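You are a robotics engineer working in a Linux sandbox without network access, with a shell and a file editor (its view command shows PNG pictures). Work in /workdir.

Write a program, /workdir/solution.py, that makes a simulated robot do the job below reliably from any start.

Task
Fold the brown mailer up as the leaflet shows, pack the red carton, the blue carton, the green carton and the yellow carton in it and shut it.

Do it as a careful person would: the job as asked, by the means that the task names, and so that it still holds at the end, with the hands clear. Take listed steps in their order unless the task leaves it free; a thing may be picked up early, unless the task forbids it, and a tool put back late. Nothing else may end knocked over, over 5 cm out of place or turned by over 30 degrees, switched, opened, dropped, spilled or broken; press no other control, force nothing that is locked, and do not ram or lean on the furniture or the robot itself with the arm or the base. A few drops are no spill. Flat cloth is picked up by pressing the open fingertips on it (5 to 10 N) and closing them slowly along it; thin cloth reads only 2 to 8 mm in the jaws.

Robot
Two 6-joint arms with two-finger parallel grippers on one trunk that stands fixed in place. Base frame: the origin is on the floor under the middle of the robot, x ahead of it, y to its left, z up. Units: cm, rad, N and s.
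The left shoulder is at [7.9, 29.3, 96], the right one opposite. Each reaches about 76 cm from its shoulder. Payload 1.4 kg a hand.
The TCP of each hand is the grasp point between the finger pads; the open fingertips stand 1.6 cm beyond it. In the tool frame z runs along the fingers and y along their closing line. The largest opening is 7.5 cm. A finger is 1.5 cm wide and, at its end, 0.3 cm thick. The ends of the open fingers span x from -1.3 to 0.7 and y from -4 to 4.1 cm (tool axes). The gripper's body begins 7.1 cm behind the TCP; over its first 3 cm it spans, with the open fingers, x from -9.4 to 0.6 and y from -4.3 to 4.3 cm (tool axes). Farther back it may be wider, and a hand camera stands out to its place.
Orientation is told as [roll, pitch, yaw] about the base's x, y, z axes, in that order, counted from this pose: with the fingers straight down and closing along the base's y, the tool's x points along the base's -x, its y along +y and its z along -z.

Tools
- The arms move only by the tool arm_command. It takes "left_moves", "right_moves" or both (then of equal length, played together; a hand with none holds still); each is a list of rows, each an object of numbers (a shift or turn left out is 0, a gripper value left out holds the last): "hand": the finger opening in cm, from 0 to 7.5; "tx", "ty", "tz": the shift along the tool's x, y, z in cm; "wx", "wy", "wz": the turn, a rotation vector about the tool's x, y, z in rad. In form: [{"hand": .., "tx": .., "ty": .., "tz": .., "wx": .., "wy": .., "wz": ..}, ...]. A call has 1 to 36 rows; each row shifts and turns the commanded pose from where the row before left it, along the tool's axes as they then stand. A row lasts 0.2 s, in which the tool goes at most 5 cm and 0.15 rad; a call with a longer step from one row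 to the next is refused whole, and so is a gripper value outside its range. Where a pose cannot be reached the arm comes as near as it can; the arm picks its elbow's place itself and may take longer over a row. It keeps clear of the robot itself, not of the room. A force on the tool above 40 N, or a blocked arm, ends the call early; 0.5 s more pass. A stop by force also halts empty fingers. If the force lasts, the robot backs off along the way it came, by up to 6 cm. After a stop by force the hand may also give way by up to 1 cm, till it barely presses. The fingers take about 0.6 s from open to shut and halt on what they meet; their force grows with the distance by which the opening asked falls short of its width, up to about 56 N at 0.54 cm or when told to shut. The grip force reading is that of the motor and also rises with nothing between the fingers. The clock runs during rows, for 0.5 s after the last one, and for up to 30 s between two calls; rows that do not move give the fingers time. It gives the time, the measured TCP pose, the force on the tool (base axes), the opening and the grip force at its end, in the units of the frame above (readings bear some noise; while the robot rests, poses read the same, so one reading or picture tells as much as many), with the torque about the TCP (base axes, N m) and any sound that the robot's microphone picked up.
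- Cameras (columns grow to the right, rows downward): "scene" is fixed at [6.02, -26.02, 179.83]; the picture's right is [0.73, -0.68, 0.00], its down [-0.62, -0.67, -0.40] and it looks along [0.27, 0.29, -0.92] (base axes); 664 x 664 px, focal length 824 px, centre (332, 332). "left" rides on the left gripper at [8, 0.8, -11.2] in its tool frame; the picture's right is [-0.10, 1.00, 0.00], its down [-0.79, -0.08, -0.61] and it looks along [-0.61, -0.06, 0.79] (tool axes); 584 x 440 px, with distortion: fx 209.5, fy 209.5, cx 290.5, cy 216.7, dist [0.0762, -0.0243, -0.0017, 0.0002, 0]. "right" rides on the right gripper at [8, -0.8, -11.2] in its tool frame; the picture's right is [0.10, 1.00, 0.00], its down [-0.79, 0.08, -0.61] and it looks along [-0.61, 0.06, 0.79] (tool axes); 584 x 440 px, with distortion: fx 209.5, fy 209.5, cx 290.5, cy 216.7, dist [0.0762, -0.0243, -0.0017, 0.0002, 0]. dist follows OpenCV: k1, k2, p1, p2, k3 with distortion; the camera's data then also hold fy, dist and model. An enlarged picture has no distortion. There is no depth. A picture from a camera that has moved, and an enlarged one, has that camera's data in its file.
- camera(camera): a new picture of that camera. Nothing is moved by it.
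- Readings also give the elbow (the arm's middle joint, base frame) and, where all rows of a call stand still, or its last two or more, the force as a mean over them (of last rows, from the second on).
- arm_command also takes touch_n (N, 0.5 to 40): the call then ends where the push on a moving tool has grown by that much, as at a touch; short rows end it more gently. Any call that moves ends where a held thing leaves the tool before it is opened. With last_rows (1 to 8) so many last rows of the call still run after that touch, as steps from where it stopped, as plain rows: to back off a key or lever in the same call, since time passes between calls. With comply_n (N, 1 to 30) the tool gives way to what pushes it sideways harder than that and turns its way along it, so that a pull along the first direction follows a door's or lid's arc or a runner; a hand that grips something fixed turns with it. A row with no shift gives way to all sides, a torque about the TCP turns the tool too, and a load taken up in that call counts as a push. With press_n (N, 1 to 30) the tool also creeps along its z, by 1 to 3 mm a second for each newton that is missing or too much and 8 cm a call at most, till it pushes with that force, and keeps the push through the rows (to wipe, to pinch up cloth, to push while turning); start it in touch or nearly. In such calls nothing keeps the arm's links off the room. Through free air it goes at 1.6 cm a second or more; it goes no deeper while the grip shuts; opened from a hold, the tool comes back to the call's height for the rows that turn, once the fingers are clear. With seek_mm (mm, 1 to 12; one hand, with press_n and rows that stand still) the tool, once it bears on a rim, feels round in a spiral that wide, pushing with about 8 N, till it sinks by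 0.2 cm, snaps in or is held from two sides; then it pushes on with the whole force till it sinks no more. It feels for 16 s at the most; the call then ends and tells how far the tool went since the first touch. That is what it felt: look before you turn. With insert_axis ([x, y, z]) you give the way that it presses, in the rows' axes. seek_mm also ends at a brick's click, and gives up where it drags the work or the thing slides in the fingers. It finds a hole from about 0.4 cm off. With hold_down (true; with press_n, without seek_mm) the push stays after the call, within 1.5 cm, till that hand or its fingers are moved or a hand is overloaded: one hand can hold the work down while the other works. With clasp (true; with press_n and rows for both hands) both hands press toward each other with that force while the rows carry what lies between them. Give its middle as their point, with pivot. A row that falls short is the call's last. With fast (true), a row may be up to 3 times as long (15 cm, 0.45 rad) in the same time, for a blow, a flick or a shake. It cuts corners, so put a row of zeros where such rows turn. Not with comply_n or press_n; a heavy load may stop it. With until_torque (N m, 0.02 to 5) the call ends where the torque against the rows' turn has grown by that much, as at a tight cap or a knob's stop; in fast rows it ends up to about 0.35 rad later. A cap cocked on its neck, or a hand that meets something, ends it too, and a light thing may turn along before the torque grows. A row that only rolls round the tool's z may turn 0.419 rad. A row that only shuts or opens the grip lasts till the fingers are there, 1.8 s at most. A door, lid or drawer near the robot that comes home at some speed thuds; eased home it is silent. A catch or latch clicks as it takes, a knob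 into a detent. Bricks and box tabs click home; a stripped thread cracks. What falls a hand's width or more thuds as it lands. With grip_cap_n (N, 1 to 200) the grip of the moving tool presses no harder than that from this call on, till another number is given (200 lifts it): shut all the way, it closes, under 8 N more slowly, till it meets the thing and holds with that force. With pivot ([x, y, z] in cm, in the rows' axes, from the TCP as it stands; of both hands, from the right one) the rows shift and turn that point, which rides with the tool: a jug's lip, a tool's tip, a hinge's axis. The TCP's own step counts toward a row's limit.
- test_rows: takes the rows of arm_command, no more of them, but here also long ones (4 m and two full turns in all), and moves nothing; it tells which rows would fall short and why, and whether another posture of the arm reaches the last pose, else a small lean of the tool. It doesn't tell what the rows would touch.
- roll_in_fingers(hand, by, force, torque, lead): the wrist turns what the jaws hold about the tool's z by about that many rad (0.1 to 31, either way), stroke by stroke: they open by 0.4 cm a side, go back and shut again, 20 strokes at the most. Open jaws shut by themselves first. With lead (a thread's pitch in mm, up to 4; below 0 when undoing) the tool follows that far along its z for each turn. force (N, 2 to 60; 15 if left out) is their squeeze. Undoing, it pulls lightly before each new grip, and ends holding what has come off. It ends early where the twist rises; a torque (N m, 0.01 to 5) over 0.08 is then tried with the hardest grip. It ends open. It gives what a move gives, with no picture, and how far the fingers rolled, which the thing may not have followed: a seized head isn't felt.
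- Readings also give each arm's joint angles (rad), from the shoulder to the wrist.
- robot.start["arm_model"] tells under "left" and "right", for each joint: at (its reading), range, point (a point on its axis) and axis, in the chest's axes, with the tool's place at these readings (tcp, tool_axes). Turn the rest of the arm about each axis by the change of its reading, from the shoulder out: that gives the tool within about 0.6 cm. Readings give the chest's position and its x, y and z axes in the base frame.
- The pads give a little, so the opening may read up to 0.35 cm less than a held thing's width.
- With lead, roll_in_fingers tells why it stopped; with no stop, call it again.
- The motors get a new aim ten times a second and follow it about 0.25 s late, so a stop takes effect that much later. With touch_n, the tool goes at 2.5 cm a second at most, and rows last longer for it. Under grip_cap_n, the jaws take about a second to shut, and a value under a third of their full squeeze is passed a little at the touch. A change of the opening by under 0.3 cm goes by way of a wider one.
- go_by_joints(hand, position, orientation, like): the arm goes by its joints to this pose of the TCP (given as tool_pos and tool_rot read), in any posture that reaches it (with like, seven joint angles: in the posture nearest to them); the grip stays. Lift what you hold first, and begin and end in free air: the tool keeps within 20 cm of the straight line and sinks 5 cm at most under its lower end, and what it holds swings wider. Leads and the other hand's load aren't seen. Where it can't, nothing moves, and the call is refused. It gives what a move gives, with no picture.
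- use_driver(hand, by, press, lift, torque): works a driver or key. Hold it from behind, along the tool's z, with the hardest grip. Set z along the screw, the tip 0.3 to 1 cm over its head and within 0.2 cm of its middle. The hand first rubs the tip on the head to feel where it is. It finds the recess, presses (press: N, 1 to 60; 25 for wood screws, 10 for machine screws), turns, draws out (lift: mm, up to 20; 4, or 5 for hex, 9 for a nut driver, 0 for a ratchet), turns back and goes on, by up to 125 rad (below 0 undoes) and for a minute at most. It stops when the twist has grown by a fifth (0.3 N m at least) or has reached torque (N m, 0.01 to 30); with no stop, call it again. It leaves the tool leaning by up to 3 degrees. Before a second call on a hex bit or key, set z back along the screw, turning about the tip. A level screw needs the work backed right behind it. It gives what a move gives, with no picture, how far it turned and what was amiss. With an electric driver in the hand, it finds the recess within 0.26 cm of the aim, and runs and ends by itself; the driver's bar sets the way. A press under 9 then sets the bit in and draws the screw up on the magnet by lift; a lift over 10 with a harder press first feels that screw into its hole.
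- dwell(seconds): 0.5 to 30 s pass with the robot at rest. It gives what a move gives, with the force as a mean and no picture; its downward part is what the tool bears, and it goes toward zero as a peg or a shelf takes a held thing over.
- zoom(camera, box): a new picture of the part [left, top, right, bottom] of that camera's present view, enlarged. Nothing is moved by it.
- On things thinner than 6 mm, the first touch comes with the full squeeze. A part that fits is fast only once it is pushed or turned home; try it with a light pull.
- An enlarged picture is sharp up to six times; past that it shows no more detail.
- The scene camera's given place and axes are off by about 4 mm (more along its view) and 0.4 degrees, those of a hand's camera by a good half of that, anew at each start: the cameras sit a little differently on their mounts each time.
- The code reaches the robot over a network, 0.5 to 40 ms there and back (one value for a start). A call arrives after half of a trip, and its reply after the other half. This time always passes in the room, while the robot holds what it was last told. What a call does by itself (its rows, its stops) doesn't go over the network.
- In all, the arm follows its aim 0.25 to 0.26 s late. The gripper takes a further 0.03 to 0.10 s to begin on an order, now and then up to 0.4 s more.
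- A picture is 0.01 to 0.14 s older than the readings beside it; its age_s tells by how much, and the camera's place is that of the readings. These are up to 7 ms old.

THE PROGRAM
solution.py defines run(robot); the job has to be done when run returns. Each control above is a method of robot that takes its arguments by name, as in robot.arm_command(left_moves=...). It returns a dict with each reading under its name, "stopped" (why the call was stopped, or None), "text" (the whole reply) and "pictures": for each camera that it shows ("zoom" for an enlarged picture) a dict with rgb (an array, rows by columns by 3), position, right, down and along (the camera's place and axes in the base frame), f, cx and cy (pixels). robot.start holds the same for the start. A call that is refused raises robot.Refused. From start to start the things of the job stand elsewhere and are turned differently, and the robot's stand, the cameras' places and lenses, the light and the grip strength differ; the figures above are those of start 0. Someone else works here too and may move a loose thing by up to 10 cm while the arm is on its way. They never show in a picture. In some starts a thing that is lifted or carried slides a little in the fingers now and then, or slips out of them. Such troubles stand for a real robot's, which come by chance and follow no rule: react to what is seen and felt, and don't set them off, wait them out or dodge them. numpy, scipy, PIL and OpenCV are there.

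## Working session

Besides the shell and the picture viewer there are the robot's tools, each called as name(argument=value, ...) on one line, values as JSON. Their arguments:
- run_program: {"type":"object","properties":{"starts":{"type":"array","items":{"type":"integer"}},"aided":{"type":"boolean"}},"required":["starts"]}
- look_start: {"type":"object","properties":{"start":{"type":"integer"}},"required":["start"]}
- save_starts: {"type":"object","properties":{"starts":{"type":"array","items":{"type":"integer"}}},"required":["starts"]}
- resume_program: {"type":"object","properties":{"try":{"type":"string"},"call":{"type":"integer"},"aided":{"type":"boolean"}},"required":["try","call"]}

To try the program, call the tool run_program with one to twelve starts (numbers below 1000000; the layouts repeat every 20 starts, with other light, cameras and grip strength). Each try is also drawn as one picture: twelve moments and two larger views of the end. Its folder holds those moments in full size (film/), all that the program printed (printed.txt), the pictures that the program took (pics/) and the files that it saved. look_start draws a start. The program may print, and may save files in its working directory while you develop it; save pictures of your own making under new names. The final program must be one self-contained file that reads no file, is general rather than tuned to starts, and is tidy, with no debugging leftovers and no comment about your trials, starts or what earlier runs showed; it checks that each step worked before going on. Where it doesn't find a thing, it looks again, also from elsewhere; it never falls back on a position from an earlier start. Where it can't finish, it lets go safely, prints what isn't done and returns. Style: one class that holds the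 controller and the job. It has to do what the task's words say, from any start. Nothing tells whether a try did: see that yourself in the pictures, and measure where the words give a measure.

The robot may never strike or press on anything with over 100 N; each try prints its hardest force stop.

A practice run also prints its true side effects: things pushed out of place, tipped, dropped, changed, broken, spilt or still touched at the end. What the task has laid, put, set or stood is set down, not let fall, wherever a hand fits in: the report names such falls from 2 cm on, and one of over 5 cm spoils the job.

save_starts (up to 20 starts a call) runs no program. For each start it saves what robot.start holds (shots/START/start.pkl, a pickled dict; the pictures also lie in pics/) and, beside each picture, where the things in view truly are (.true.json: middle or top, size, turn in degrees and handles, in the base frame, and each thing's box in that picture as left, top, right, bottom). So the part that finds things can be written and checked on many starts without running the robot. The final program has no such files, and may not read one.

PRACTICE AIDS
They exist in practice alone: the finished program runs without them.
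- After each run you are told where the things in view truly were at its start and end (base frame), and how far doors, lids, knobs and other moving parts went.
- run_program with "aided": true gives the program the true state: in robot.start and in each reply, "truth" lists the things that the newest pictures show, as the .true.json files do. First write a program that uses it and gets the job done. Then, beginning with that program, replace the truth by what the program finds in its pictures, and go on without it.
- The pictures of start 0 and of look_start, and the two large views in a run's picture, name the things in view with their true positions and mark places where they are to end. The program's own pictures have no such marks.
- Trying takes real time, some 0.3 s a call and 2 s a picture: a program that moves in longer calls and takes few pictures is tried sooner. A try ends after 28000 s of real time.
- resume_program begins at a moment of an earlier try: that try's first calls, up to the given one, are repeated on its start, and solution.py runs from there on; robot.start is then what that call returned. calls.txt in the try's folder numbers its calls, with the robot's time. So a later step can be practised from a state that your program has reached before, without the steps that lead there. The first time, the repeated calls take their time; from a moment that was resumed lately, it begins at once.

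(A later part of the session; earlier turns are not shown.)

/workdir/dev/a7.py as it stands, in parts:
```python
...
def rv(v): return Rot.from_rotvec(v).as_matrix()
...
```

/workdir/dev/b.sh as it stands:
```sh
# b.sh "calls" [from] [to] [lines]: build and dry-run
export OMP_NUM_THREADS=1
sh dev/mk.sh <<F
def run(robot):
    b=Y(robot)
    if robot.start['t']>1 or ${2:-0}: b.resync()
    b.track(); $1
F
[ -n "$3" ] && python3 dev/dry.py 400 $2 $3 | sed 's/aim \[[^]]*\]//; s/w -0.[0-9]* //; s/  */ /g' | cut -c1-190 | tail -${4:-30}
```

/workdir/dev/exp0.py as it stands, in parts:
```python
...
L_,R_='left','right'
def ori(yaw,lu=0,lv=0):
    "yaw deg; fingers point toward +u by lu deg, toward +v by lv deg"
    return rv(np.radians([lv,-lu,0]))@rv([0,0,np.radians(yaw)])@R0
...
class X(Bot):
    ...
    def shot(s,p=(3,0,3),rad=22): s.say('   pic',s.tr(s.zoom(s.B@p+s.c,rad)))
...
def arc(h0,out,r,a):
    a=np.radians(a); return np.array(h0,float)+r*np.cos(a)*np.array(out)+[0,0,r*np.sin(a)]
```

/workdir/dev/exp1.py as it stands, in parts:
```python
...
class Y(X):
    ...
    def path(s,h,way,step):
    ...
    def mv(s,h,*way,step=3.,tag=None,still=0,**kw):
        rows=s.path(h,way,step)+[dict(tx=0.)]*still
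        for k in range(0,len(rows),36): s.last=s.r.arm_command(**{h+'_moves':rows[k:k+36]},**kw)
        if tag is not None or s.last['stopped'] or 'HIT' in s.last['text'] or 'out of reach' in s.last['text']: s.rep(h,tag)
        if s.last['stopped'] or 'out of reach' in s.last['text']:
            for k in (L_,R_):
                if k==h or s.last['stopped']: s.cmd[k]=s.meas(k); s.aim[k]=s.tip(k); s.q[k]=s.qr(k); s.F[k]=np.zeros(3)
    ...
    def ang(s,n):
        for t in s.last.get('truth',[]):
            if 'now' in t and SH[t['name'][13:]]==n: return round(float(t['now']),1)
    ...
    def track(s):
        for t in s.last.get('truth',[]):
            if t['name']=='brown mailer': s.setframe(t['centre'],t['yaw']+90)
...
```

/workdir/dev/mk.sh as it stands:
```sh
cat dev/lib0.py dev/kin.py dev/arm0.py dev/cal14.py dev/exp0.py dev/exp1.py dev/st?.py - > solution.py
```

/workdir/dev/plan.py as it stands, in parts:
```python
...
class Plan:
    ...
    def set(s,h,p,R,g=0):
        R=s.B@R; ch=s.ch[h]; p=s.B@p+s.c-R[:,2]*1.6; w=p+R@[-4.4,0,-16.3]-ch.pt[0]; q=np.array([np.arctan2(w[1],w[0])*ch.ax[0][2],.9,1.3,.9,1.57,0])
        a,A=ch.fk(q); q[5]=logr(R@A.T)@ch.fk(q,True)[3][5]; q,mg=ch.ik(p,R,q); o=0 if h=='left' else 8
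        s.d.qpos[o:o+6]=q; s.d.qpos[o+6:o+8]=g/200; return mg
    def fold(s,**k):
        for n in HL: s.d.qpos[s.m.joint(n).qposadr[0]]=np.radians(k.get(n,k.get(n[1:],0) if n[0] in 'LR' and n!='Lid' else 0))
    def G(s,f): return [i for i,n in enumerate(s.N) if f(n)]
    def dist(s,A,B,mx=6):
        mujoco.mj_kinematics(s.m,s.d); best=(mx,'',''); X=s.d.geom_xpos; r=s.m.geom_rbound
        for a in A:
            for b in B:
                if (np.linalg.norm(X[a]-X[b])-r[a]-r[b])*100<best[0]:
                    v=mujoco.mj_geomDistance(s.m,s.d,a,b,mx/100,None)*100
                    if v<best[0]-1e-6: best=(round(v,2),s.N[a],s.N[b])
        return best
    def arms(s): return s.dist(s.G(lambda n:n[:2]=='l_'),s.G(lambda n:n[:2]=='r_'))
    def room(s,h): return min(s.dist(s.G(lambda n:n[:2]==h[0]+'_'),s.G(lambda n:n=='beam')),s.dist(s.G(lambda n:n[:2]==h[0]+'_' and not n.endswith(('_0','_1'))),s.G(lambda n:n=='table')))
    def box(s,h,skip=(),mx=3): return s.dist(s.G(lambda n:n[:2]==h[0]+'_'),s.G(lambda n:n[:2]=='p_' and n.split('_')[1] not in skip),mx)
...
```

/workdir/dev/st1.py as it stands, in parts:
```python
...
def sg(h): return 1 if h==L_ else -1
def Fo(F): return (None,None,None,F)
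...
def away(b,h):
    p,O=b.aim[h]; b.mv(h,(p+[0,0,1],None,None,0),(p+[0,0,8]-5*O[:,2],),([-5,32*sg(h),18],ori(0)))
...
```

View /workdir/dev/m.png

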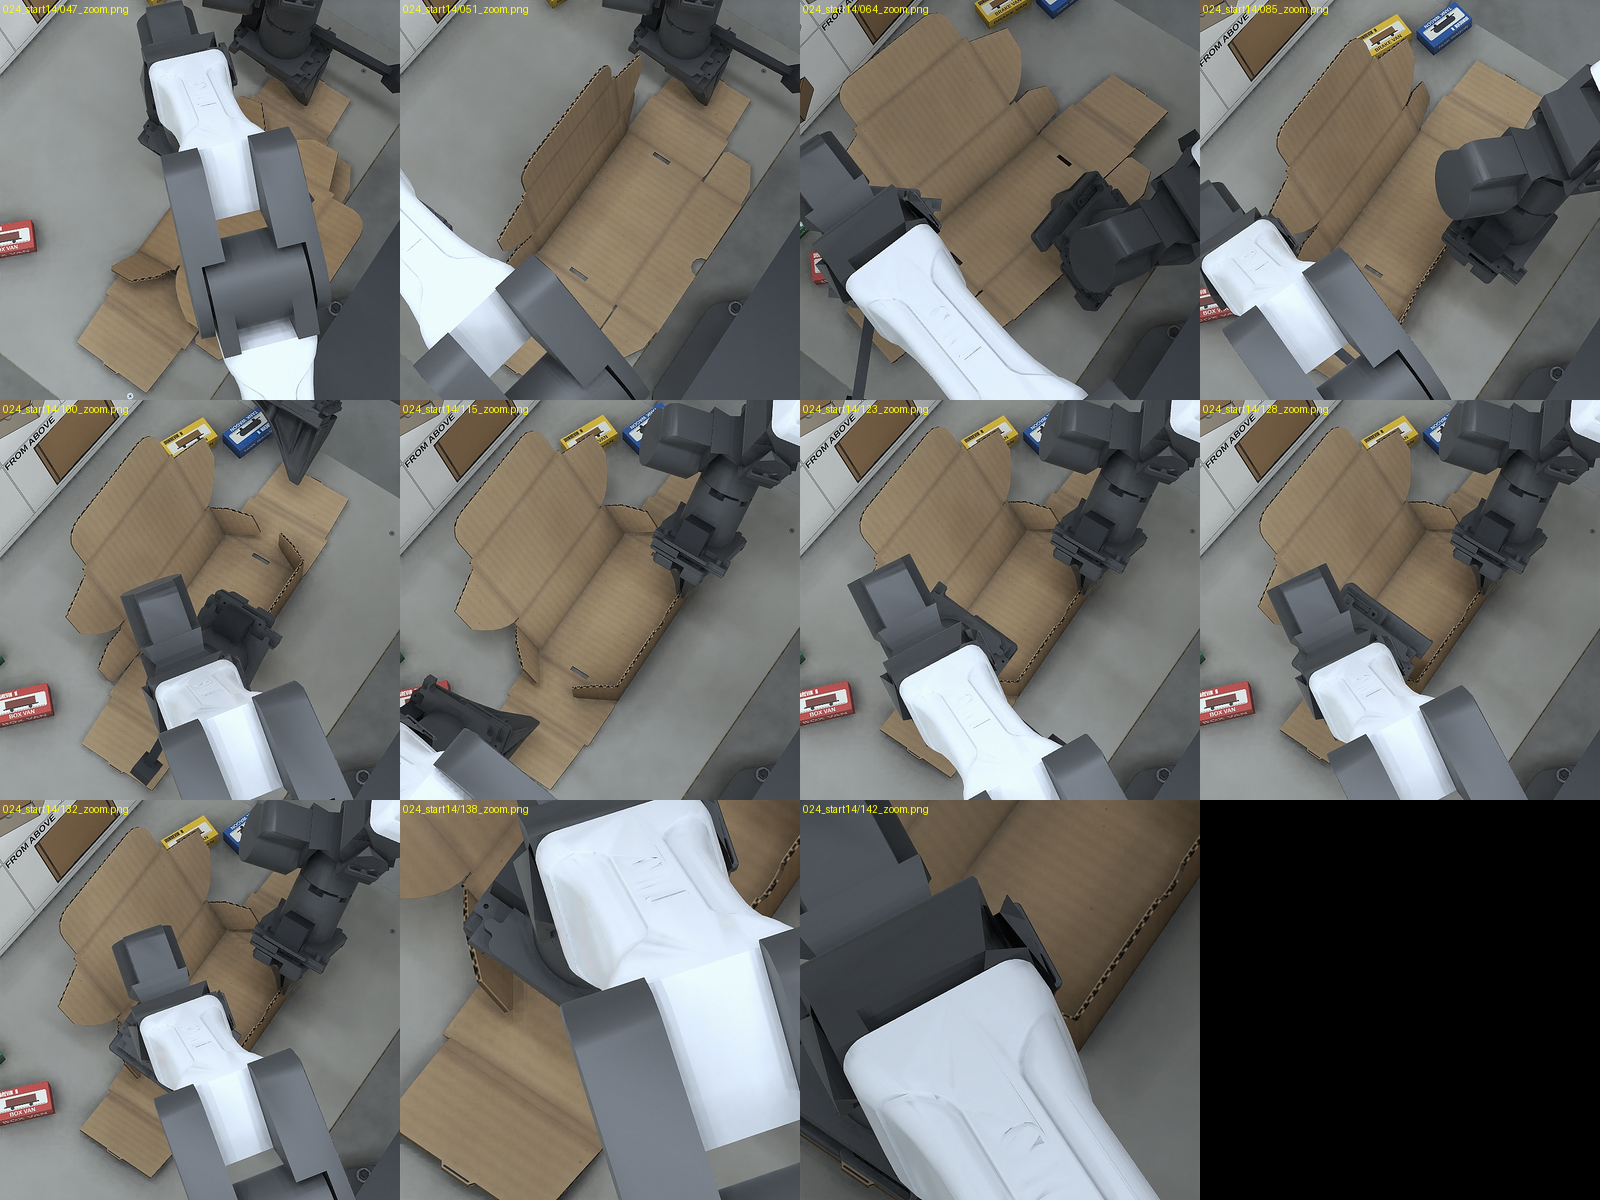

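```bash
cd /workdir; cat dev/plan.py dev/model.py dev/sim.py dev/hinge.py dev/dry.py; grep -n "" runs/024*/calls.txt | sed -n '66,76p' | cut -c1-120
```

```text
from sim import *
import itertools
class Plan:
    def __init__(s,c=(37,0),yaw=0):
        S=pickle.load(open('/workdir/shots/14/start.pkl','rb')); s.m,s.d,s.ch=build(S['arm_model'],c,np.radians(yaw)); m=s.m
        s.N=[m.geom(i).name for i in range(m.ngeom)]; s.place(c,yaw)
        for h in s.ch: s.park(h)
    def place(s,c,yaw):
        s.c=np.r_[c,74.]; s.B=rv([0,0,np.radians(yaw)]); a=s.m.joint('base').qposadr[0]; s.d.qpos[a:a+7]=np.r_[c[0]/100,c[1]/100,.7415,np.cos(np.radians(yaw/2)),0,0,np.sin(np.radians(yaw/2))]
    def park(s,h): s.set(h,s.B.T@([25,48*(1 if h=='left' else -1),98]-s.c),R0)
    def set(s,h,p,R,g=0):
        R=s.B@R; ch=s.ch[h]; p=s.B@p+s.c-R[:,2]*1.6; w=p+R@[-4.4,0,-16.3]-ch.pt[0]; q=np.array([np.arctan2(w[1],w[0])*ch.ax[0][2],.9,1.3,.9,1.57,0])
        a,A=ch.fk(q); q[5]=logr(R@A.T)@ch.fk(q,True)[3][5]; q,mg=ch.ik(p,R,q); o=0 if h=='left' else 8
        s.d.qpos[o:o+6]=q; s.d.qpos[o+6:o+8]=g/200; return mg
    def fold(s,**k):
        for n in HL: s.d.qpos[s.m.joint(n).qposadr[0]]=np.radians(k.get(n,k.get(n[1:],0) if n[0] in 'LR' and n!='Lid' else 0))
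    def G(s,f): return [i for i,n in enumerate(s.N) if f(n)]
    def dist(s,A,B,mx=6):
        mujoco.mj_kinematics(s.m,s.d); best=(mx,'',''); X=s.d.geom_xpos; r=s.m.geom_rbound
        for a in A:
            for b in B:
                if (np.linalg.norm(X[a]-X[b])-r[a]-r[b])*100<best[0]:
                    v=mujoco.mj_geomDistance(s.m,s.d,a,b,mx/100,None)*100
                    if v<best[0]-1e-6: best=(round(v,2),s.N[a],s.N[b])
        return best
    def arms(s): return s.dist(s.G(lambda n:n[:2]=='l_'),s.G(lambda n:n[:2]=='r_'))
    def room(s,h): return min(s.dist(s.G(lambda n:n[:2]==h[0]+'_'),s.G(lambda n:n=='beam')),s.dist(s.G(lambda n:n[:2]==h[0]+'_' and not n.endswith(('_0','_1'))),s.G(lambda n:n=='table')))
    def box(s,h,skip=(),mx=3): return s.dist(s.G(lambda n:n[:2]==h[0]+'_'),s.G(lambda n:n[:2]=='p_' and n.split('_')[1] not in skip),mx)
    def body(s,h): return s.dist(s.G(lambda n:n[:2]==h[0]+'_' and n[2:4] not in('f1','f-')),s.G(lambda n:n[:2]=='p_'))
    def pic(s,eye=(-45,18,35),n=300,fov=.4):
        mujoco.mj_forward(s.m,s.d); c=s.c+[0,0,6]; return render(s.m,s.d,c+eye,c,n,fov)
def arc(h0,out,r,a):
    a=np.radians(a); return np.array(h0,float)+r*np.cos(a)*np.array(out)+[0,0,r*np.sin(a)]
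"""My own MuJoCo stand-in of the cell, built from measurements."""
import numpy as np, mujoco, pickle, cv2
from scipy.spatial.transform import Rotation as Rot
exec(open('/workdir/dev/lib0.py').read()); exec(open('/workdir/dev/kin.py').read())
f=lambda v:' '.join('%.6f'%x for x in np.ravel(v)); m_=lambda v:f(np.array(v)/100)
quat=lambda R:f(np.roll(Rot.from_matrix(R).as_quat(),1))
def slab(z,x0,t,tb=None,i=0): return [(.6,i,z),(.6,t,z),(x0,i,z),(x0,tb or t,z)]
FING=[slab(0,-.55,.2)+slab(-1.3,-1.8,.47)+slab(-2.7,-3.15,.75),slab(-2.7,-3.15,.75)+slab(-4.8,-5.3,1.5),slab(-4.8,-5.3,1.5)+slab(-6.6,-9.4,2.2)+slab(-7.8,-9.4,2.4)]
def arm_xml(h,ch):
    P,A=ch.pt,ch.ax; R=ch.R; tip=ch.p+R[:,2]*1.6; T=lambda v:tip+R@v; n=h[0]
    up=np.cross(P[3]-P[2],A[2]); up/=np.linalg.norm(up); up*=np.sign(up[2]); out=P[4]-T([-4.4,0,-17.9]); out=A[4]*np.sign(out@A[4])
    cap=lambda nm,a,b,r,t='capsule':f'<geom name="{n}_{nm}" class="{n}" type="{t}" fromto="{m_(a)} {m_(b)}" size="{r/100}"/>'
    box=lambda nm,c,s:f'<geom name="{n}_{nm}" class="{n}" type="box" pos="{m_(T(c))}" quat="{quat(R)}" size="{m_(s)}"/>'
    G=['',cap('upper',P[1],P[2],3.5),cap('fore',P[2]+up*5.8,P[3],3.5),cap('l4',P[3],P[4]+out*2.5,2.8)+cap('m5',P[4],P[4]+out*5.7,3.,'cylinder'),
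       cap('m6',T([-4.4,0,-14.8]),T([-4.4,0,-20.5]),2.9,'cylinder'),
       cap('mg',T([-4.4,0,-9]),T([-4.4,0,-14.8]),2.9,'cylinder')+box('rail',[-4.4,0,-8.6],[5,4.3,.8])+box('plug',[-8.4,0,-10.5],[1,1.5,1.5])+box('cam',[8.7,.8 if n=='l' else -.8,-13.8],[1.3,1.1,1.3])+box('stalk',[3,0,-13.8],[5,.5,.5])]
    G[5]+=f'<site name="{n}_tip" pos="{m_(tip)}" quat="{quat(R)}"/>'
    for s in (1,-1):
        G[5]+=f'<body name="{n}_f{s}" pos="{m_(tip)}" quat="{quat(R)}" gravcomp="1"><joint name="{n}_g{s}" type="slide" axis="0 {s} 0" range="0 .0375" armature="1" damping="150"/><inertial pos="-.02 0 -.05" mass=".07" diaginertia="5e-5 5e-5 5e-5"/>'+''.join(f'<geom name="{n}_f{s}_{k}" class="{n}" type="mesh" mesh="f{s}_{k}"/>' for k in range(3))+'</body>'
    com=[P[0],(P[1]+P[2])/2,(P[2]+P[3])/2,P[4],P[5],T([-4.4,0,-11])]; mass=[.2,1.47,.98,.47,.4,.55]; x=''
    for i in range(6):
        x+=f'<body name="{n}{i}" gravcomp="1"><inertial pos="{m_(com[i])}" mass="{mass[i]}" diaginertia="{f([mass[i]*.002]*3)}"/><joint name="{n}{i}" pos="{m_(P[i])}" axis="{f(A[i])}" ref="{ch.q0[i]}" range="{f(ch.lim[i])}" armature="{.032 if i<3 else .002}" damping="{KD[i]}" frictionloss="{FR[i]}" solimpfriction=".999 .9999 .001"/>{G[i]}'
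    return x+'</body>'*6
KP=[250,380,250,12,10,10]; KD=[14,20,14,1.5,1.5,1.5]; FR=[.4,1.,.8,.09,.08,.08]
# panels: name, parent, pivot(u,v), axis, convex pieces
def panels():
    rect=lambda a,b,c,d:[(a,c),(b,c),(b,d),(a,d)]
    ear=np.array([(10.43,8.5),(10.27,10.75),(8.83,13.22),(5.8,13.22),(5.42,12.85),(5.42,8.5)])
    tk=[(20.55,7.25),(23.15,7.25),(24.0,7.08),(24.72,6.6),(25.2,5.88),(25.37,5.03)]
    out=[('base',None,None,None,[rect(-5.15,5.15,-8.83,8.83)]),('F','base',(-5.15,0),(0,1,0),[rect(-10.62,-5.15,1.08,8.5),rect(-10.62,-5.15,-8.5,-1.08),rect(-9.6,-5.15,-1.08,1.08)]),('B','base',(5.15,0),(0,-1,0),[rect(5.15,10.65,-8.5,8.5)]),
         ('Lid','B',(10.65,0),(0,-1,0),[rect(10.65,20.55,-7.72,7.72)]),('T','Lid',(20.55,0),(0,-1,0),[tk+[(u,-v) for u,v in tk[::-1]]])]
    for S,s in (('L',1),('R',-1)):
        for nm,par,v,poly in (('fe','F',8.5,ear*[-1,1]),('be','B',8.5,ear),('o','base',8.83,[(-5.15,8.83),(5.15,8.83),(5.28,9.4),(5.28,14.33),(-5.28,14.33),(-5.28,9.4)]),('t',S+'o',14.33,rect(-4.87,4.87,14.33,15.)),
              ('i',S+'t',15.,[(-4.85,15),(4.85,15),(4.56,20.3),(-4.56,20.3)]),('w','Lid',7.72,[(10.87,7.72),(11.0,8.4),(11.35,9.2),(11.85,9.9),(12.8,10.8),(13.85,11.55),(15.0,12.3),(18.25,12.3),(19.85,7.72)])):
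            out.append((S+nm,par,(0,s*v),(s,0,0),[np.array(poly)*[1,s]]))
    return out
PAN=panels()
def build(AM,c=(33.47,.27),yaw=.123,extra='',mu=1.,mut=.38,muc=.42):
    ch={h:Chain(AM[h]) for h in AM}; assets=''
    for s in (1,-1):
        for k in range(3): assets+=f'<mesh name="f{s}_{k}" vertex="{m_(np.array(FING[k])*[1,s,1])}"/>'
    def body(nm):
        nonlocal assets
        _,par,piv,ax,polys=[p for p in PAN if p[0]==nm][0]
        x=f'<body name="base" pos="{m_([*c,74.15])}" euler="0 0 {yaw}"><freejoint name="base"/>' if par is None else f'<body name="{nm}"><joint name="{nm}" pos="{m_([*piv,0])}" axis="{f(ax)}" range="-2 3.1" armature="2e-6"/>'
        for k,p in enumerate(polys):
            assets+=f'<mesh name="p{nm}{k}" vertex="{m_([(u,v,z) for u,v in p for z in (-.15,.15)])}"/>'
            x+=f'<geom name="p_{nm}_{k}" type="mesh" mesh="p{nm}{k}" density="170" contype="4" conaffinity="15" priority="3" friction="{muc}" rgba=".75 .6 .4 1"/>'
        return x+''.join(body(p[0]) for p in PAN if p[1]==nm)+'</body>'
    B=body('base')
    xml=f'''<mujoco><compiler angle="radian"/><option timestep=".001" integrator="implicitfast" cone="elliptic" impratio="10"/>
<default><geom solref=".004 1" solimp=".95 .99 .001"/><default class="l"><geom contype="1" conaffinity="14" priority="2" friction="{mu}" rgba=".3 .35 .5 1"/></default><default class="r"><geom contype="2" conaffinity="13" priority="2" friction="{mu}" rgba=".3 .45 .35 1"/></default></default>
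<asset>{assets}</asset><worldbody><geom name="table" type="box" pos=".45 0 .72" size=".35 .5 .02" contype="8" conaffinity="7" priority="1" friction="{mut}" rgba=".6 .6 .6 1"/>
<geom name="beam" type="box" pos=".05 0 .828" size=".118 .44 .03" contype="8" conaffinity="7" group="2"/>{arm_xml('left',ch['left'])}{arm_xml('right',ch['right'])}{B}{extra}</worldbody>
<equality><joint joint1="l_g1" joint2="l_g-1" solref=".003 1"/><joint joint1="r_g1" joint2="r_g-1" solref=".003 1"/></equality>
<actuator>{''.join(''.join(f'<position joint="{n}{i}" kp="{KP[i]}"/>' for i in range(6))+f'<position joint="{n}_g1" kp="40000" forcerange="-112 112"/>' for n in 'lr')}</actuator></mujoco>'''
    m=mujoco.MjModel.from_xml_string(xml); return m,mujoco.MjData(m),ch
def render(m,d,eye,at,n=300,fov=.35):
    eye=np.array(eye)/100; a=np.array(at)/100-eye; a/=np.linalg.norm(a); r=np.cross(a,[0,0,1.]); r/=np.linalg.norm(r); dn=np.cross(a,r)
    g=np.linspace(-fov,fov,n); V=(a+g[None,:,None]*r+g[:,None,None]*dn).reshape(-1,3); V/=np.linalg.norm(V,axis=1)[:,None]
    gid=np.zeros(n*n,np.int32); dist=np.zeros(n*n); N=np.zeros(n*n*3)
    mujoco.mj_multiRay(m,d,eye,V.ravel(),np.array([1,1,0,0,0,0],np.uint8),1,-1,gid,dist,N,n*n,3.)
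    sh=.7+.3*(N.reshape(-1,3)@[-.45,.35,.8]); im=(m.geom_rgba[gid,:3]*sh[:,None]*255).reshape(n,n,3); b=m.geom_bodyid[gid].reshape(n,n)
    im[:-1,:-1][(b[1:,:-1]!=b[:-1,:-1])|(b[:-1,1:]!=b[:-1,:-1])]*=.4
    return im.astype('u1')[...,::-1].copy()
from model import *
exec(open('/workdir/dev/exp0.py').read().split('class X')[0]); LONG={v:k for k,v in SH.items()}
HL=dict(F=17,B=17,Lid=15.4,T=14.5,**{s+k:v for s in 'LR' for k,v in dict(fe=5,be=5,o=10.3,t=9.7,i=9.7,w=9).items()})
exec(open('/workdir/dev/hinge.py').read())
class Sim:
    class Refused(Exception): pass
    def __init__(s,start=14,c=(33.47,.27),yaw=.123,**kw):
        S=pickle.load(open(f'/workdir/shots/{start}/start.pkl','rb')); s.m,s.d,s.ch=build(S['arm_model'],c,yaw,**kw); m,d=s.m,s.d
        s.q={h:s.ch[h].q0.copy() for h in s.ch}; s.cmd={h:s.ch[h].fk(s.q[h]) for h in s.ch}; s.g={h:7.5 for h in s.ch}; s.gc=dict(s.g); d.qpos[[6,7,14,15]]=.0375
        s.hn=list(HL); s.hq=[m.joint(n).qposadr[0] for n in s.hn]; s.hv=[m.joint(n).dofadr[0] for n in s.hn]; s.hinge=Hinge(s); s.frames=[]; s.bad={}; s.names=[m.geom(i).name for i in range(m.ngeom)]
        s.advance(s.q,.2); s.start=dict(S,**s.read()); s.start['pictures']=S['pictures']
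    def advance(s,q,T):
        n=max(1,int(round(T/.01))); d=s.d
        for k in range(1,n+1):
            for h,o in (('left',0),('right',7)):
                d.ctrl[o:o+6]=s.q[h]+(q[h]-s.q[h])*k/n; s.gc[h]+=np.clip(s.g[h]-s.gc[h],-.125,.125); d.ctrl[o+6]=(s.gc[h]-(.25 if s.gc[h]==0 else 0))/200
            mujoco.mj_step(s.m,d,10); s.hinge.step(.01)
            if k%10==0:
                for a,b in d.contact.geom:
                    a,b=sorted((s.names[a],s.names[b]))
                    if (a[:2]=='l_' and b[:2]=='r_') or a=='beam' or any(x[:2] in('l_','r_') and x[2:4] not in('f1','f-') for x in (a,b)): s.bad[(a,b)]=1
        s.q=dict(q)
    def read(s):
        d=s.d; r=dict(t=round(d.time,1),stopped=None,text='',pictures={})
        for h,o in (('left',0),('right',8)):
            q=d.qpos[o:o+6].copy(); p,R,P,A=s.ch[h].fk(q,True); J=np.r_[np.cross(A,p-P).T/100,A.T]; W=np.linalg.solve(J.T,(q-s.q[h])*KP)
            r.update({h+'_tool_pos':p.round(2).tolist(),h+'_tool_rot':Rot.from_matrix(R@R0).as_euler('xyz').round(3).tolist(),h+'_joint angles':np.insert(q,2,0).tolist(),h+'_gripper_width':round((d.qpos[o+6]+d.qpos[o+7])*100,2),h+'_contact_force':W[:3].round(1).tolist(),h+'_ft_torque':W[3:].tolist()})
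        b=d.body('base'); M=b.xmat.reshape(3,3)
        r['truth']=[dict(name='brown mailer',centre=b.xpos*100,yaw=np.degrees(np.arctan2(M[1,0],M[0,0]))-90,tilt=np.degrees(np.arccos(min(1,M[2,2]))))]+[dict(name='brown mailer '+LONG[n],now=np.degrees(d.qpos[i])) for n,i in zip(s.hn,s.hq)]
        if s.bad: r['text']='sound HIT '+str(list(s.bad)); s.bad={}
        return r
    def arm_command(s,left_moves=(),right_moves=(),**kw):
        M=dict(left=left_moves,right=right_moves)
        for k in range(max(map(len,M.values()))):
            q=dict(s.q)
            for h in M:
                if not M[h]: continue
                r=M[h][k]; p,R=s.cmd[h]; s.cmd[h]=(p+R@[r.get(a,0) for a in('tx','ty','tz')],R@rv([r.get(a,0) for a in('wx','wy','wz')])); q[h],mg=s.ch[h].ik(*s.cmd[h],s.q[h]); s.g[h]=r.get('hand',s.g[h])
            s.advance(q,.2)
        s.advance(s.q,.5); return s.read()
    def go_by_joints(s,hand,position,orientation):
        s.cmd[hand]=(np.array(position),rpy(orientation)); q=dict(s.q); q[hand]=s.ch[hand].ik(*s.cmd[hand],s.q[hand])[0]; s.advance(q,1); return s.read()
    def dump(s,n): pickle.dump((s.d.qpos.copy(),s.hinge.top,s.q,s.cmd,s.g,s.gc),open(f'/tmp/state_{n}.pkl','wb'))
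    def load(s,n):
        s.d.qpos[:],s.hinge.top,s.q,s.cmd,s.g,s.gc=pickle.load(open(f'/tmp/state_{n}.pkl','rb')); s.hinge.step(0); s.advance(s.q,.2); s.start.update(s.read(),pictures=s.start['pictures'])
    def dwell(s,seconds): s.advance(s.q,seconds); return s.read()
    def snap(s,tag=''):
        c=s.d.body('base').xpos*100+[0,0,4]; im=np.vstack([render(s.m,s.d,c+e,c,260,.33) for e in ([-50,8,38],[-25,55,30])]); cv2.putText(im,'%.0f %s'%(s.d.time,tag),(3,12),0,.45,(0,255,255)); s.frames.append(im)
    def zoom(s,**k): s.snap(); return s.read()
    camera=zoom
    def film(s,out='/workdir/dev/s.png',cols=6):
        F=s.frames+[s.frames[0]*0]*(-len(s.frames)%min(cols,len(s.frames))); cv2.imwrite(out,np.vstack([np.hstack(F[i:i+cols]) for i in range(0,len(F),cols)]))
class Hinge:
    def __init__(h,s):
        h.s=s; h.M=np.array([HL[n] for n in s.hn])*.01; h.j=[s.m.joint(n).id for n in s.hn]; h.top=np.array([np.full(len(h.j),.23),np.zeros(len(h.j))]); s.m.dof_damping[s.hv]=.02*h.M; h.step(0)
    def step(h,dt):
        s=h.s; q=s.d.qpos[s.hq]; top=h.top[0]=np.maximum(h.top[0],abs(q)); e=.23+.42*(top-.23); h.top[1]=np.clip(h.top[1],q-e,q+e)
        s.m.qpos_spring[s.hq]=h.top[1]; s.m.jnt_stiffness[h.j]=h.M*(.8+.35*np.exp(-(top-.23)/.6))/e
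import runpy,os,sys
from sim import *
r=Sim(); os.chdir('/tmp'); G=runpy.run_path('/workdir/solution.py')
for v in G['CAL'].values(): v[:]=[0]*24
if len(sys.argv)>2 and sys.argv[2]!='0': r.load(sys.argv[2])
G['run'](r)
if len(sys.argv)>3: r.dump(sys.argv[3])
if r.frames: r.film()
L=open('log.txt').read().split('\n'); bad=[l for l in L if 'HIT' in l or 'LIMIT' in l]
if len(sys.argv)>1: print('\n'.join([l for l in L if l not in bad][:int(sys.argv[1])]))
print(len(bad),'bad'); print('\n'.join(l[:200] for l in bad[::max(1,len(bad)//5)]))
66:66 145.1 s arm_command
67:67 148.8 s arm_command
68:68 150.5 s arm_command
69:69 151.9 s arm_command
70:70 155.8 s arm_command
71:71 159.6 s arm_command
72:72 161.7 s arm_command
73:73 166.2 s arm_command
74:74 170.9 s arm_command
75:75 174.1 s arm_command
76:76 174.1 s zoom
```

```bash
cd /workdir/dev; export OMP_NUM_THREADS=1; cat > /tmp/p1.py <<'E'
import sys; sys.path.insert(0,'/workdir/dev')
from plan import *
P=Plan((39.5,0)); h='left'; s=1
P.set('right',[-5.6,-4,3.5],ori(90,0,42),.3)
def tip(a,th,r=3.3,hh=2.2):
    a=np.radians(a); th=np.radians(th); up=np.array([np.cos(th),0,np.sin(th)]); n=np.array([-np.sin(th),0,np.cos(th)])
    return np.array([5.15,8.5,.15])+hh*up+(r*np.sin(a)-.55*np.cos(a))*n+[0,r*np.cos(a)+.55*np.sin(a),0]
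for a in (-30,0,45,90,120,150,172):
    P.fold(F=82,B=82,fe=-9,Lbe=a,Rbe=-15); out=[]
    for yaw in range(-90,91,30):
      for lu in (-15,0,15,30,45):
        for lv in (0,-15,-30,-45,-55):
            mg=P.set(h,tip(a,82),ori(yaw,lu,lv))
            if mg<.05: continue
            d=P.box(h,('Lbe','base','Lo')); e=P.dist(P.G(lambda n:n[:2]=='l_'),P.G(lambda n:n[:5]=='p_Lbe'))[0]
            if d[0]>-.2 and e>-.6: out.append((min(d[0],P.arms()[0],P.room(h)[0]),yaw,lu,lv,e))
    out.sort(reverse=True); print(a,' '.join('%.1f(%d,%d,%d|%.1f)'%o for o in out[:12]))
E
python3 /tmp/p1.py; grep -n "" ../runs/024*/calls.txt | sed -n '60,65p'
```

```text
-30 0.0(60,-15,-15|-0.3) 0.0(60,-15,-30|-0.5) 0.0(30,-15,-15|-0.5) 0.0(-30,-15,-30|-0.5)
0 2.5(-30,0,-55|-0.6) 2.5(60,-15,-30|-0.2) 2.2(90,-15,-30|0.0) 1.9(-30,-15,-45|-0.2) 1.8(30,0,-45|-0.5) 1.4(60,-15,-15|-0.2) 0.9(0,-15,-55|-0.2) 0.9(90,0,-15|-0.6) 0.8(-60,0,-55|-0.4) 0.5(-60,-15,-45|-0.1) 0.3(90,0,-45|-0.4) 0.0(90,0,-30|-0.5)
45 2.9(0,0,-55|-0.1) 2.8(30,15,-45|-0.2) 2.8(60,30,-30|-0.4) 2.7(60,45,-30|-0.6) 2.4(0,30,-45|-0.2) 2.2(90,0,-30|-0.1) 2.0(30,30,-55|-0.2) 2.0(30,0,-45|-0.2) 1.9(30,45,-45|-0.4) 1.9(0,15,-45|-0.2) 1.8(-30,-15,-55|0.1) 1.3(60,-15,-30|-0.2)
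90 2.8(30,30,-45|-0.0) 2.8(0,45,0|-0.2) 2.6(30,45,-30|-0.1) 2.5(0,45,-15|0.1) 2.5(0,45,-30|0.0) 2.5(60,30,-15|-0.2) 2.3(60,30,0|-0.4) 2.2(-60,30,-30|-0.5) 2.1(30,45,0|-0.3) 2.1(-90,15,-30|-0.5) 2.0(90,30,-15|-0.2) 2.0(-90,30,-30|-0.6)
120 2.2(0,45,-15|0.1) 2.1(30,30,-55|0.3) 2.0(60,30,-15|-0.0) 1.9(-60,30,-30|-0.0) 1.9(60,30,-30|0.0) 1.8(-60,30,-45|0.0) 1.8(-90,15,-45|0.0) 1.8(-90,15,-30|-0.2) 1.7(30,45,-15|0.1) 1.6(30,45,0|0.1) 1.5(-30,45,-30|0.1) 1.5(-90,30,-30|-0.0)
150 1.7(-90,30,-30|0.1) 1.6(-30,45,-30|0.1) 1.6(30,45,0|0.1) 1.6(-30,45,0|-0.0) 1.2(30,45,-15|0.0) 1.1(-60,30,-45|0.0) 0.3(-90,15,0|-0.4) 0.3(60,45,-15|0.2) 0.2(-60,45,-30|0.1) 0.0(90,15,-30|0.1) 0.0(60,45,0|0.2) 0.0(60,45,-30|0.3)
172 0.6(-90,30,-30|0.2) 0.5(30,45,0|0.1) 0.5(60,45,-30|0.1) 0.4(-90,45,-45|0.1) 0.0(60,45,0|0.2) 0.0(60,45,-15|0.1) 0.0(30,45,-15|0.1) 0.0(30,45,-45|0.0) 0.0(30,45,-55|0.0) 0.0(0,45,0|0.0) 0.0(0,45,-15|0.0) 0.0(-30,45,0|0.0)
60:60 132.1 s arm_command
61:61 133.0 s arm_command
62:62 133.8 s arm_command
63:63 137.9 s arm_command
64:64 137.9 s zoom
65:65 142.5 s arm_command
```

```bash
cd /workdir; cat > dev/st4.py <<'E'
def grab(b,h,th=82):
    s=sg(h); b.track(); O=rv([0,np.radians(th-90),0])@ori(-90*s,0,-42*s); G=arc([-5.15,4*s,.15],[-1,0,0],3.5,th); A=arc([-5.15,4*s,.15],[-1,0,0],3.5,b.ang('F') or 80)
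    b.mv(h,([-6,14*s,14],ori(-60*s,0,-30*s),3),(A+[0,0,5],O),(A,)); b.mv(h,(A,O,0),(G,),still=3); b.mv(h,Fo([0,0,-13]),tag='grab')
def drop(b,h):
    s=sg(h); p,O=b.aim[h]; b.mv(h,Fo(0),(p,O,3),still=2); b.mv(h,(p+[0,0,5],),([-6,18*s,14],ori(-45*s,0,-30*s),0))
def eartip(e,s,a,th=82,r=3.3,hh=2.2):
    a=np.radians(a); th=np.radians(th); up=np.array([np.cos(th),0,np.sin(th)]); n=np.array([-np.sin(th),0,np.cos(th)])
    return (np.array([5.15,8.5,.15])+hh*up+(r*np.sin(a)-.45*np.cos(a))*n+[0,r*np.cos(a)+.55*np.sin(a),0])*[e,s,1]
def ears(b,h):
    s=sg(h); b.track()
    T=np.array([(-30,60,-15,-25),(0,60,-10,-30),(45,50,25,-30),(90,40,40,-20),(120,30,45,-15),(150,30,45,-5)])
    Q=lambda a:ori(*[np.interp(a,T[:,0],T[:,k])*m for k,m in ((1,s),(2,1),(3,s))])
    b.mv(h,([4,18*s,8],Q(0),0),([11,16*s,2.5],Q(-30)),([11,11.5*s,2],)); b.mv(h,*[(eartip(1,s,a),Q(a)) for a in (-30,0,22,45,68,90,110,130,150,170)],step=1,tag='be')
    b.mv(h,(eartip(1,s,140),),(eartip(1,s,110,r=4.5),Q(110)),([-1,8.5*s,4],),([-2,9*s,8],),([-6,14*s,10],ori(0,10,-20*s)),step=1.5,tag='off')
    O=ori(-90*s,0,-35*s)
    b.mv(h,([-9.5,12*s,8],O,0),([-9.5,11.5*s,2],)); b.mv(h,*[(eartip(-1,s,a),) for a in np.linspace(0,163,8)],step=1,tag='fe')
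    b.mv(h,(eartip(-1,s,130),),(eartip(-1,s,90),),(eartip(-1,s,80,hh=7.5),),([-4,18*s,11],ori(-45*s,0,-30*s)),step=1.5); b.shot()
def stage4(b):
    away(b,R_); p,O=b.aim[L_]; b.mv(L_,(p+[0,0,1],None,None,0),(p+[0,0,8],))
    grab(b,L_); ears(b,R_); drop(b,L_); grab(b,R_); ears(b,L_)
E
sh dev/b.sh "stage4(b); stage5(b)" 3 5 45
```

```text
grab 14.5 l at [-5.72 4.05 3.57] F [-2.7 1.1 13.4] w 0.23 box[41. 0.1 0.1] 6/0 F=81 B=93 Lbe=-44 Rbe=-44
be 23.5 r at [ 4.47 -5.24 2.59] F [-5. -4.1 2.8] box[40.3 0.7 0.2] 6/0 F=83 B=82 Lbe=-44 Rbe=-44
off 27.2 r at [ -5.87 -14.03 9.98] F [-7.4 0.8 -0.1] box[39.6 0.8 0.2] 6/0 F=84 B=93 Lbe=-44 Rbe=-44
fe 35.0 r at [-3.81 -5.68 2.48] F [ 7.5 -0.4 -1.3] box[39. 1.4 0.2] 6/0 F=85 B=93 Lbe=-44 Rfe=127 Rbe=-44
 pic box[39.5 1.8 0.2] 7/0 F=84 B=93 Lbe=-44 Rfe=67 Rbe=-44
grab 48.4 r at [-5.57 -4.03 3.51] F [-4.1 -0.9 13.3] w 0.24 box[40.9 0.9 0.2] 5/0 F=82 B=93 Lbe=-44 Rfe=67 Rbe=-44
fe 70.1 l at [-3.67 5.69 2.48] F [ 7.1 -1. -1.6] box[40.5 -0.7 0.2] 5/0 F=83 B=93 Lid=-3 T=-3 Lfe=139 Lbe=-43 Lw=22 Rfe=67 Rbe=-44
 pic box[40.3 -0.7 0.2] 5/0 F=84 B=92 Lid=-3 T=-3 Lfe=74 Lbe=-43 Lw=22 Rfe=67 Rbe=-44
lifted 77.4 r at [-4.64 -2.7 5.64] F [ 0.6 1.2 -3.4] w 0.24 box[40.7 1.3 2.9] 8/14 F=69 B=91 Lid=-3 T=-3 Lfe=74 Lbe=-43 Lw=22 Rfe=67 Rbe=-44 Ro=2 Rt=1
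down 81.2 r at [-5.53 -4.22 2.36] F [-1. -1.2 7.2] w 0.24 box[40.2 -0.9 0.2] 4/0 F=85 B=93 Lid=-3 T=-3 Lfe=74 Lbe=-43 Lo=7 Lt=4 Li=4 Lw=22 Rfe=67 Rbe=-44
o60 83.9 l at [-3.12 13.68 8.31] F [-0.3 2. -4.4] box[40.6 -1.2 0.2] 4/0 F=84 B=92 Lid=-3 T=-3 Lfe=83 Lbe=-43 Lo=55 Lt=4 Li=4 Lw=22 Rfe=67 Rbe=-44
o95 85.6 l at [-3.12 8.76 9.51] F [-5.1 7.3 1.2] box[40.7 -1.4 0.2] 3/0 F=84 B=79 Lid=-5 T=-3 Lfe=89 Lbe=-45 Lo=86 Lt=2 Lw=75 Rfe=67 Rbe=-45
 pic box[40.7 -1.4 0.2] 3/0 F=84 B=79 Lid=-5 T=-3 Lfe=89 Lbe=-45 Lo=86 Lt=2 Lw=75 Rfe=67 Rbe=-45
t120 86.5 l at [-3.11 7.87 9.04] F [-0. 3.2 4.1] box[40.8 -1.5 0.2] 3/0 F=84 B=79 Lid=-4 T=-3 Lfe=90 Lbe=-47 Lo=90 Lt=4 Li=2 Lw=89 Rfe=67 Rbe=-45
a140 87.8 l at [-2.84 7.96 6.76] F [0.2 3.5 8. ] w 4.61 box[40.8 -1.6 0.3] 3/1 F=85 B=77 Lid=-5 T=-3 Lfe=91 Lbe=-47 Lo=90 Lt=28 Li=8 Lw=131 Rfe=67 Rbe=-45
a160 88.9 l at [-2.81 7.22 5.92] F [-2.9 3.4 2.2] w 5.01 box[40.8 -1.6 0.2] 3/0 F=83 B=82 Lid=-3 T=-3 Lfe=89 Lbe=-52 Lo=90 Lt=56 Li=8 Lw=69 Rfe=67 Rbe=-44
a180 90.0 l at [-2.68 6.45 5.36] F [-6.3 5.3 6.8] w 4.94 box[40.9 -1.7 0.2] 3/0 F=84 B=82 Lid=-6 T=-3 Lfe=89 Lbe=-48 Lo=88 Lt=76 Li=8 Lw=96 Rfe=67 Rbe=-46
 pic box[40.9 -1.7 0.2] 3/0 F=84 B=82 Lid=-6 T=-3 Lfe=89 Lbe=-48 Lo=88 Lt=76 Li=8 Lw=96 Rfe=67 Rbe=-46
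a195 90.9 l at [-2.6 6.29 4.7 ] F [-6.1 5.4 6.8] w 4.75 box[40.9 -1.7 0.2] 3/0 F=83 B=81 Lid=-7 T=-3 Lfe=89 Lbe=-47 Lo=87 Lt=90 Li=8 Lw=113 Rfe=67 Rbe=-46
 pic box[40.6 -1.5 0.3] 3/1 F=86 B=75 Lid=-7 T=-3 Lfe=89 Lbe=-50 Lo=90 Lt=107 Li=17 Lw=70 Rfe=67 Rbe=-44
 pic box[40.5 -1.4 0.4] 4/2 F=86 B=73 Lid=-8 T=-3 Lfe=89 Lbe=-50 Lo=88 Lt=98 Li=82 Lw=73 Rfe=67 Rbe=-44
 pic box[40.1 -1.4 0.2] 4/0 F=85 B=85 Lid=-3 T=-3 Lfe=83 Lbe=-43 Lo=49 Lt=65 Li=48 Lw=68 Rfe=67 Rbe=-44

136 bad
LIMIT right [ 7.5 -17. 5.25] [0.06 1.41 0.41 1.58 1.11 0.94]
LIMIT right [ 3.94 -5.63 2.54] [ 0.59 2.47 -1.71 1.63 1.83 0.9 ]
LIMIT right [ -8.69 -12.46 8.46] [ 0.34 2.12 -1.71 2.51 1.03 -0.9 ]
LIMIT right [-2.43 -7.93 2.75] [ 0.42 2.23 -1.45 2.15 0.99 -1.2 ]
LIMIT right [-5.64 -4. 3.62] [ 0.54 2.37 -1.75 2.05 0.97 -1.04]
None 102.0 l at [-5.71 17.91 14.01] F [ 5. -5.1 0.6] w 3.0 ["sound HIT [('l_rail', 'p_Lw_0')]"] box[40.1 -1.4 0.2] 4/0 F=85 B=85 Lid=-3 T=-3 Lfe=83 Lbe=-43 Lo=49 Lt=65 Li=48 Lw=6
```

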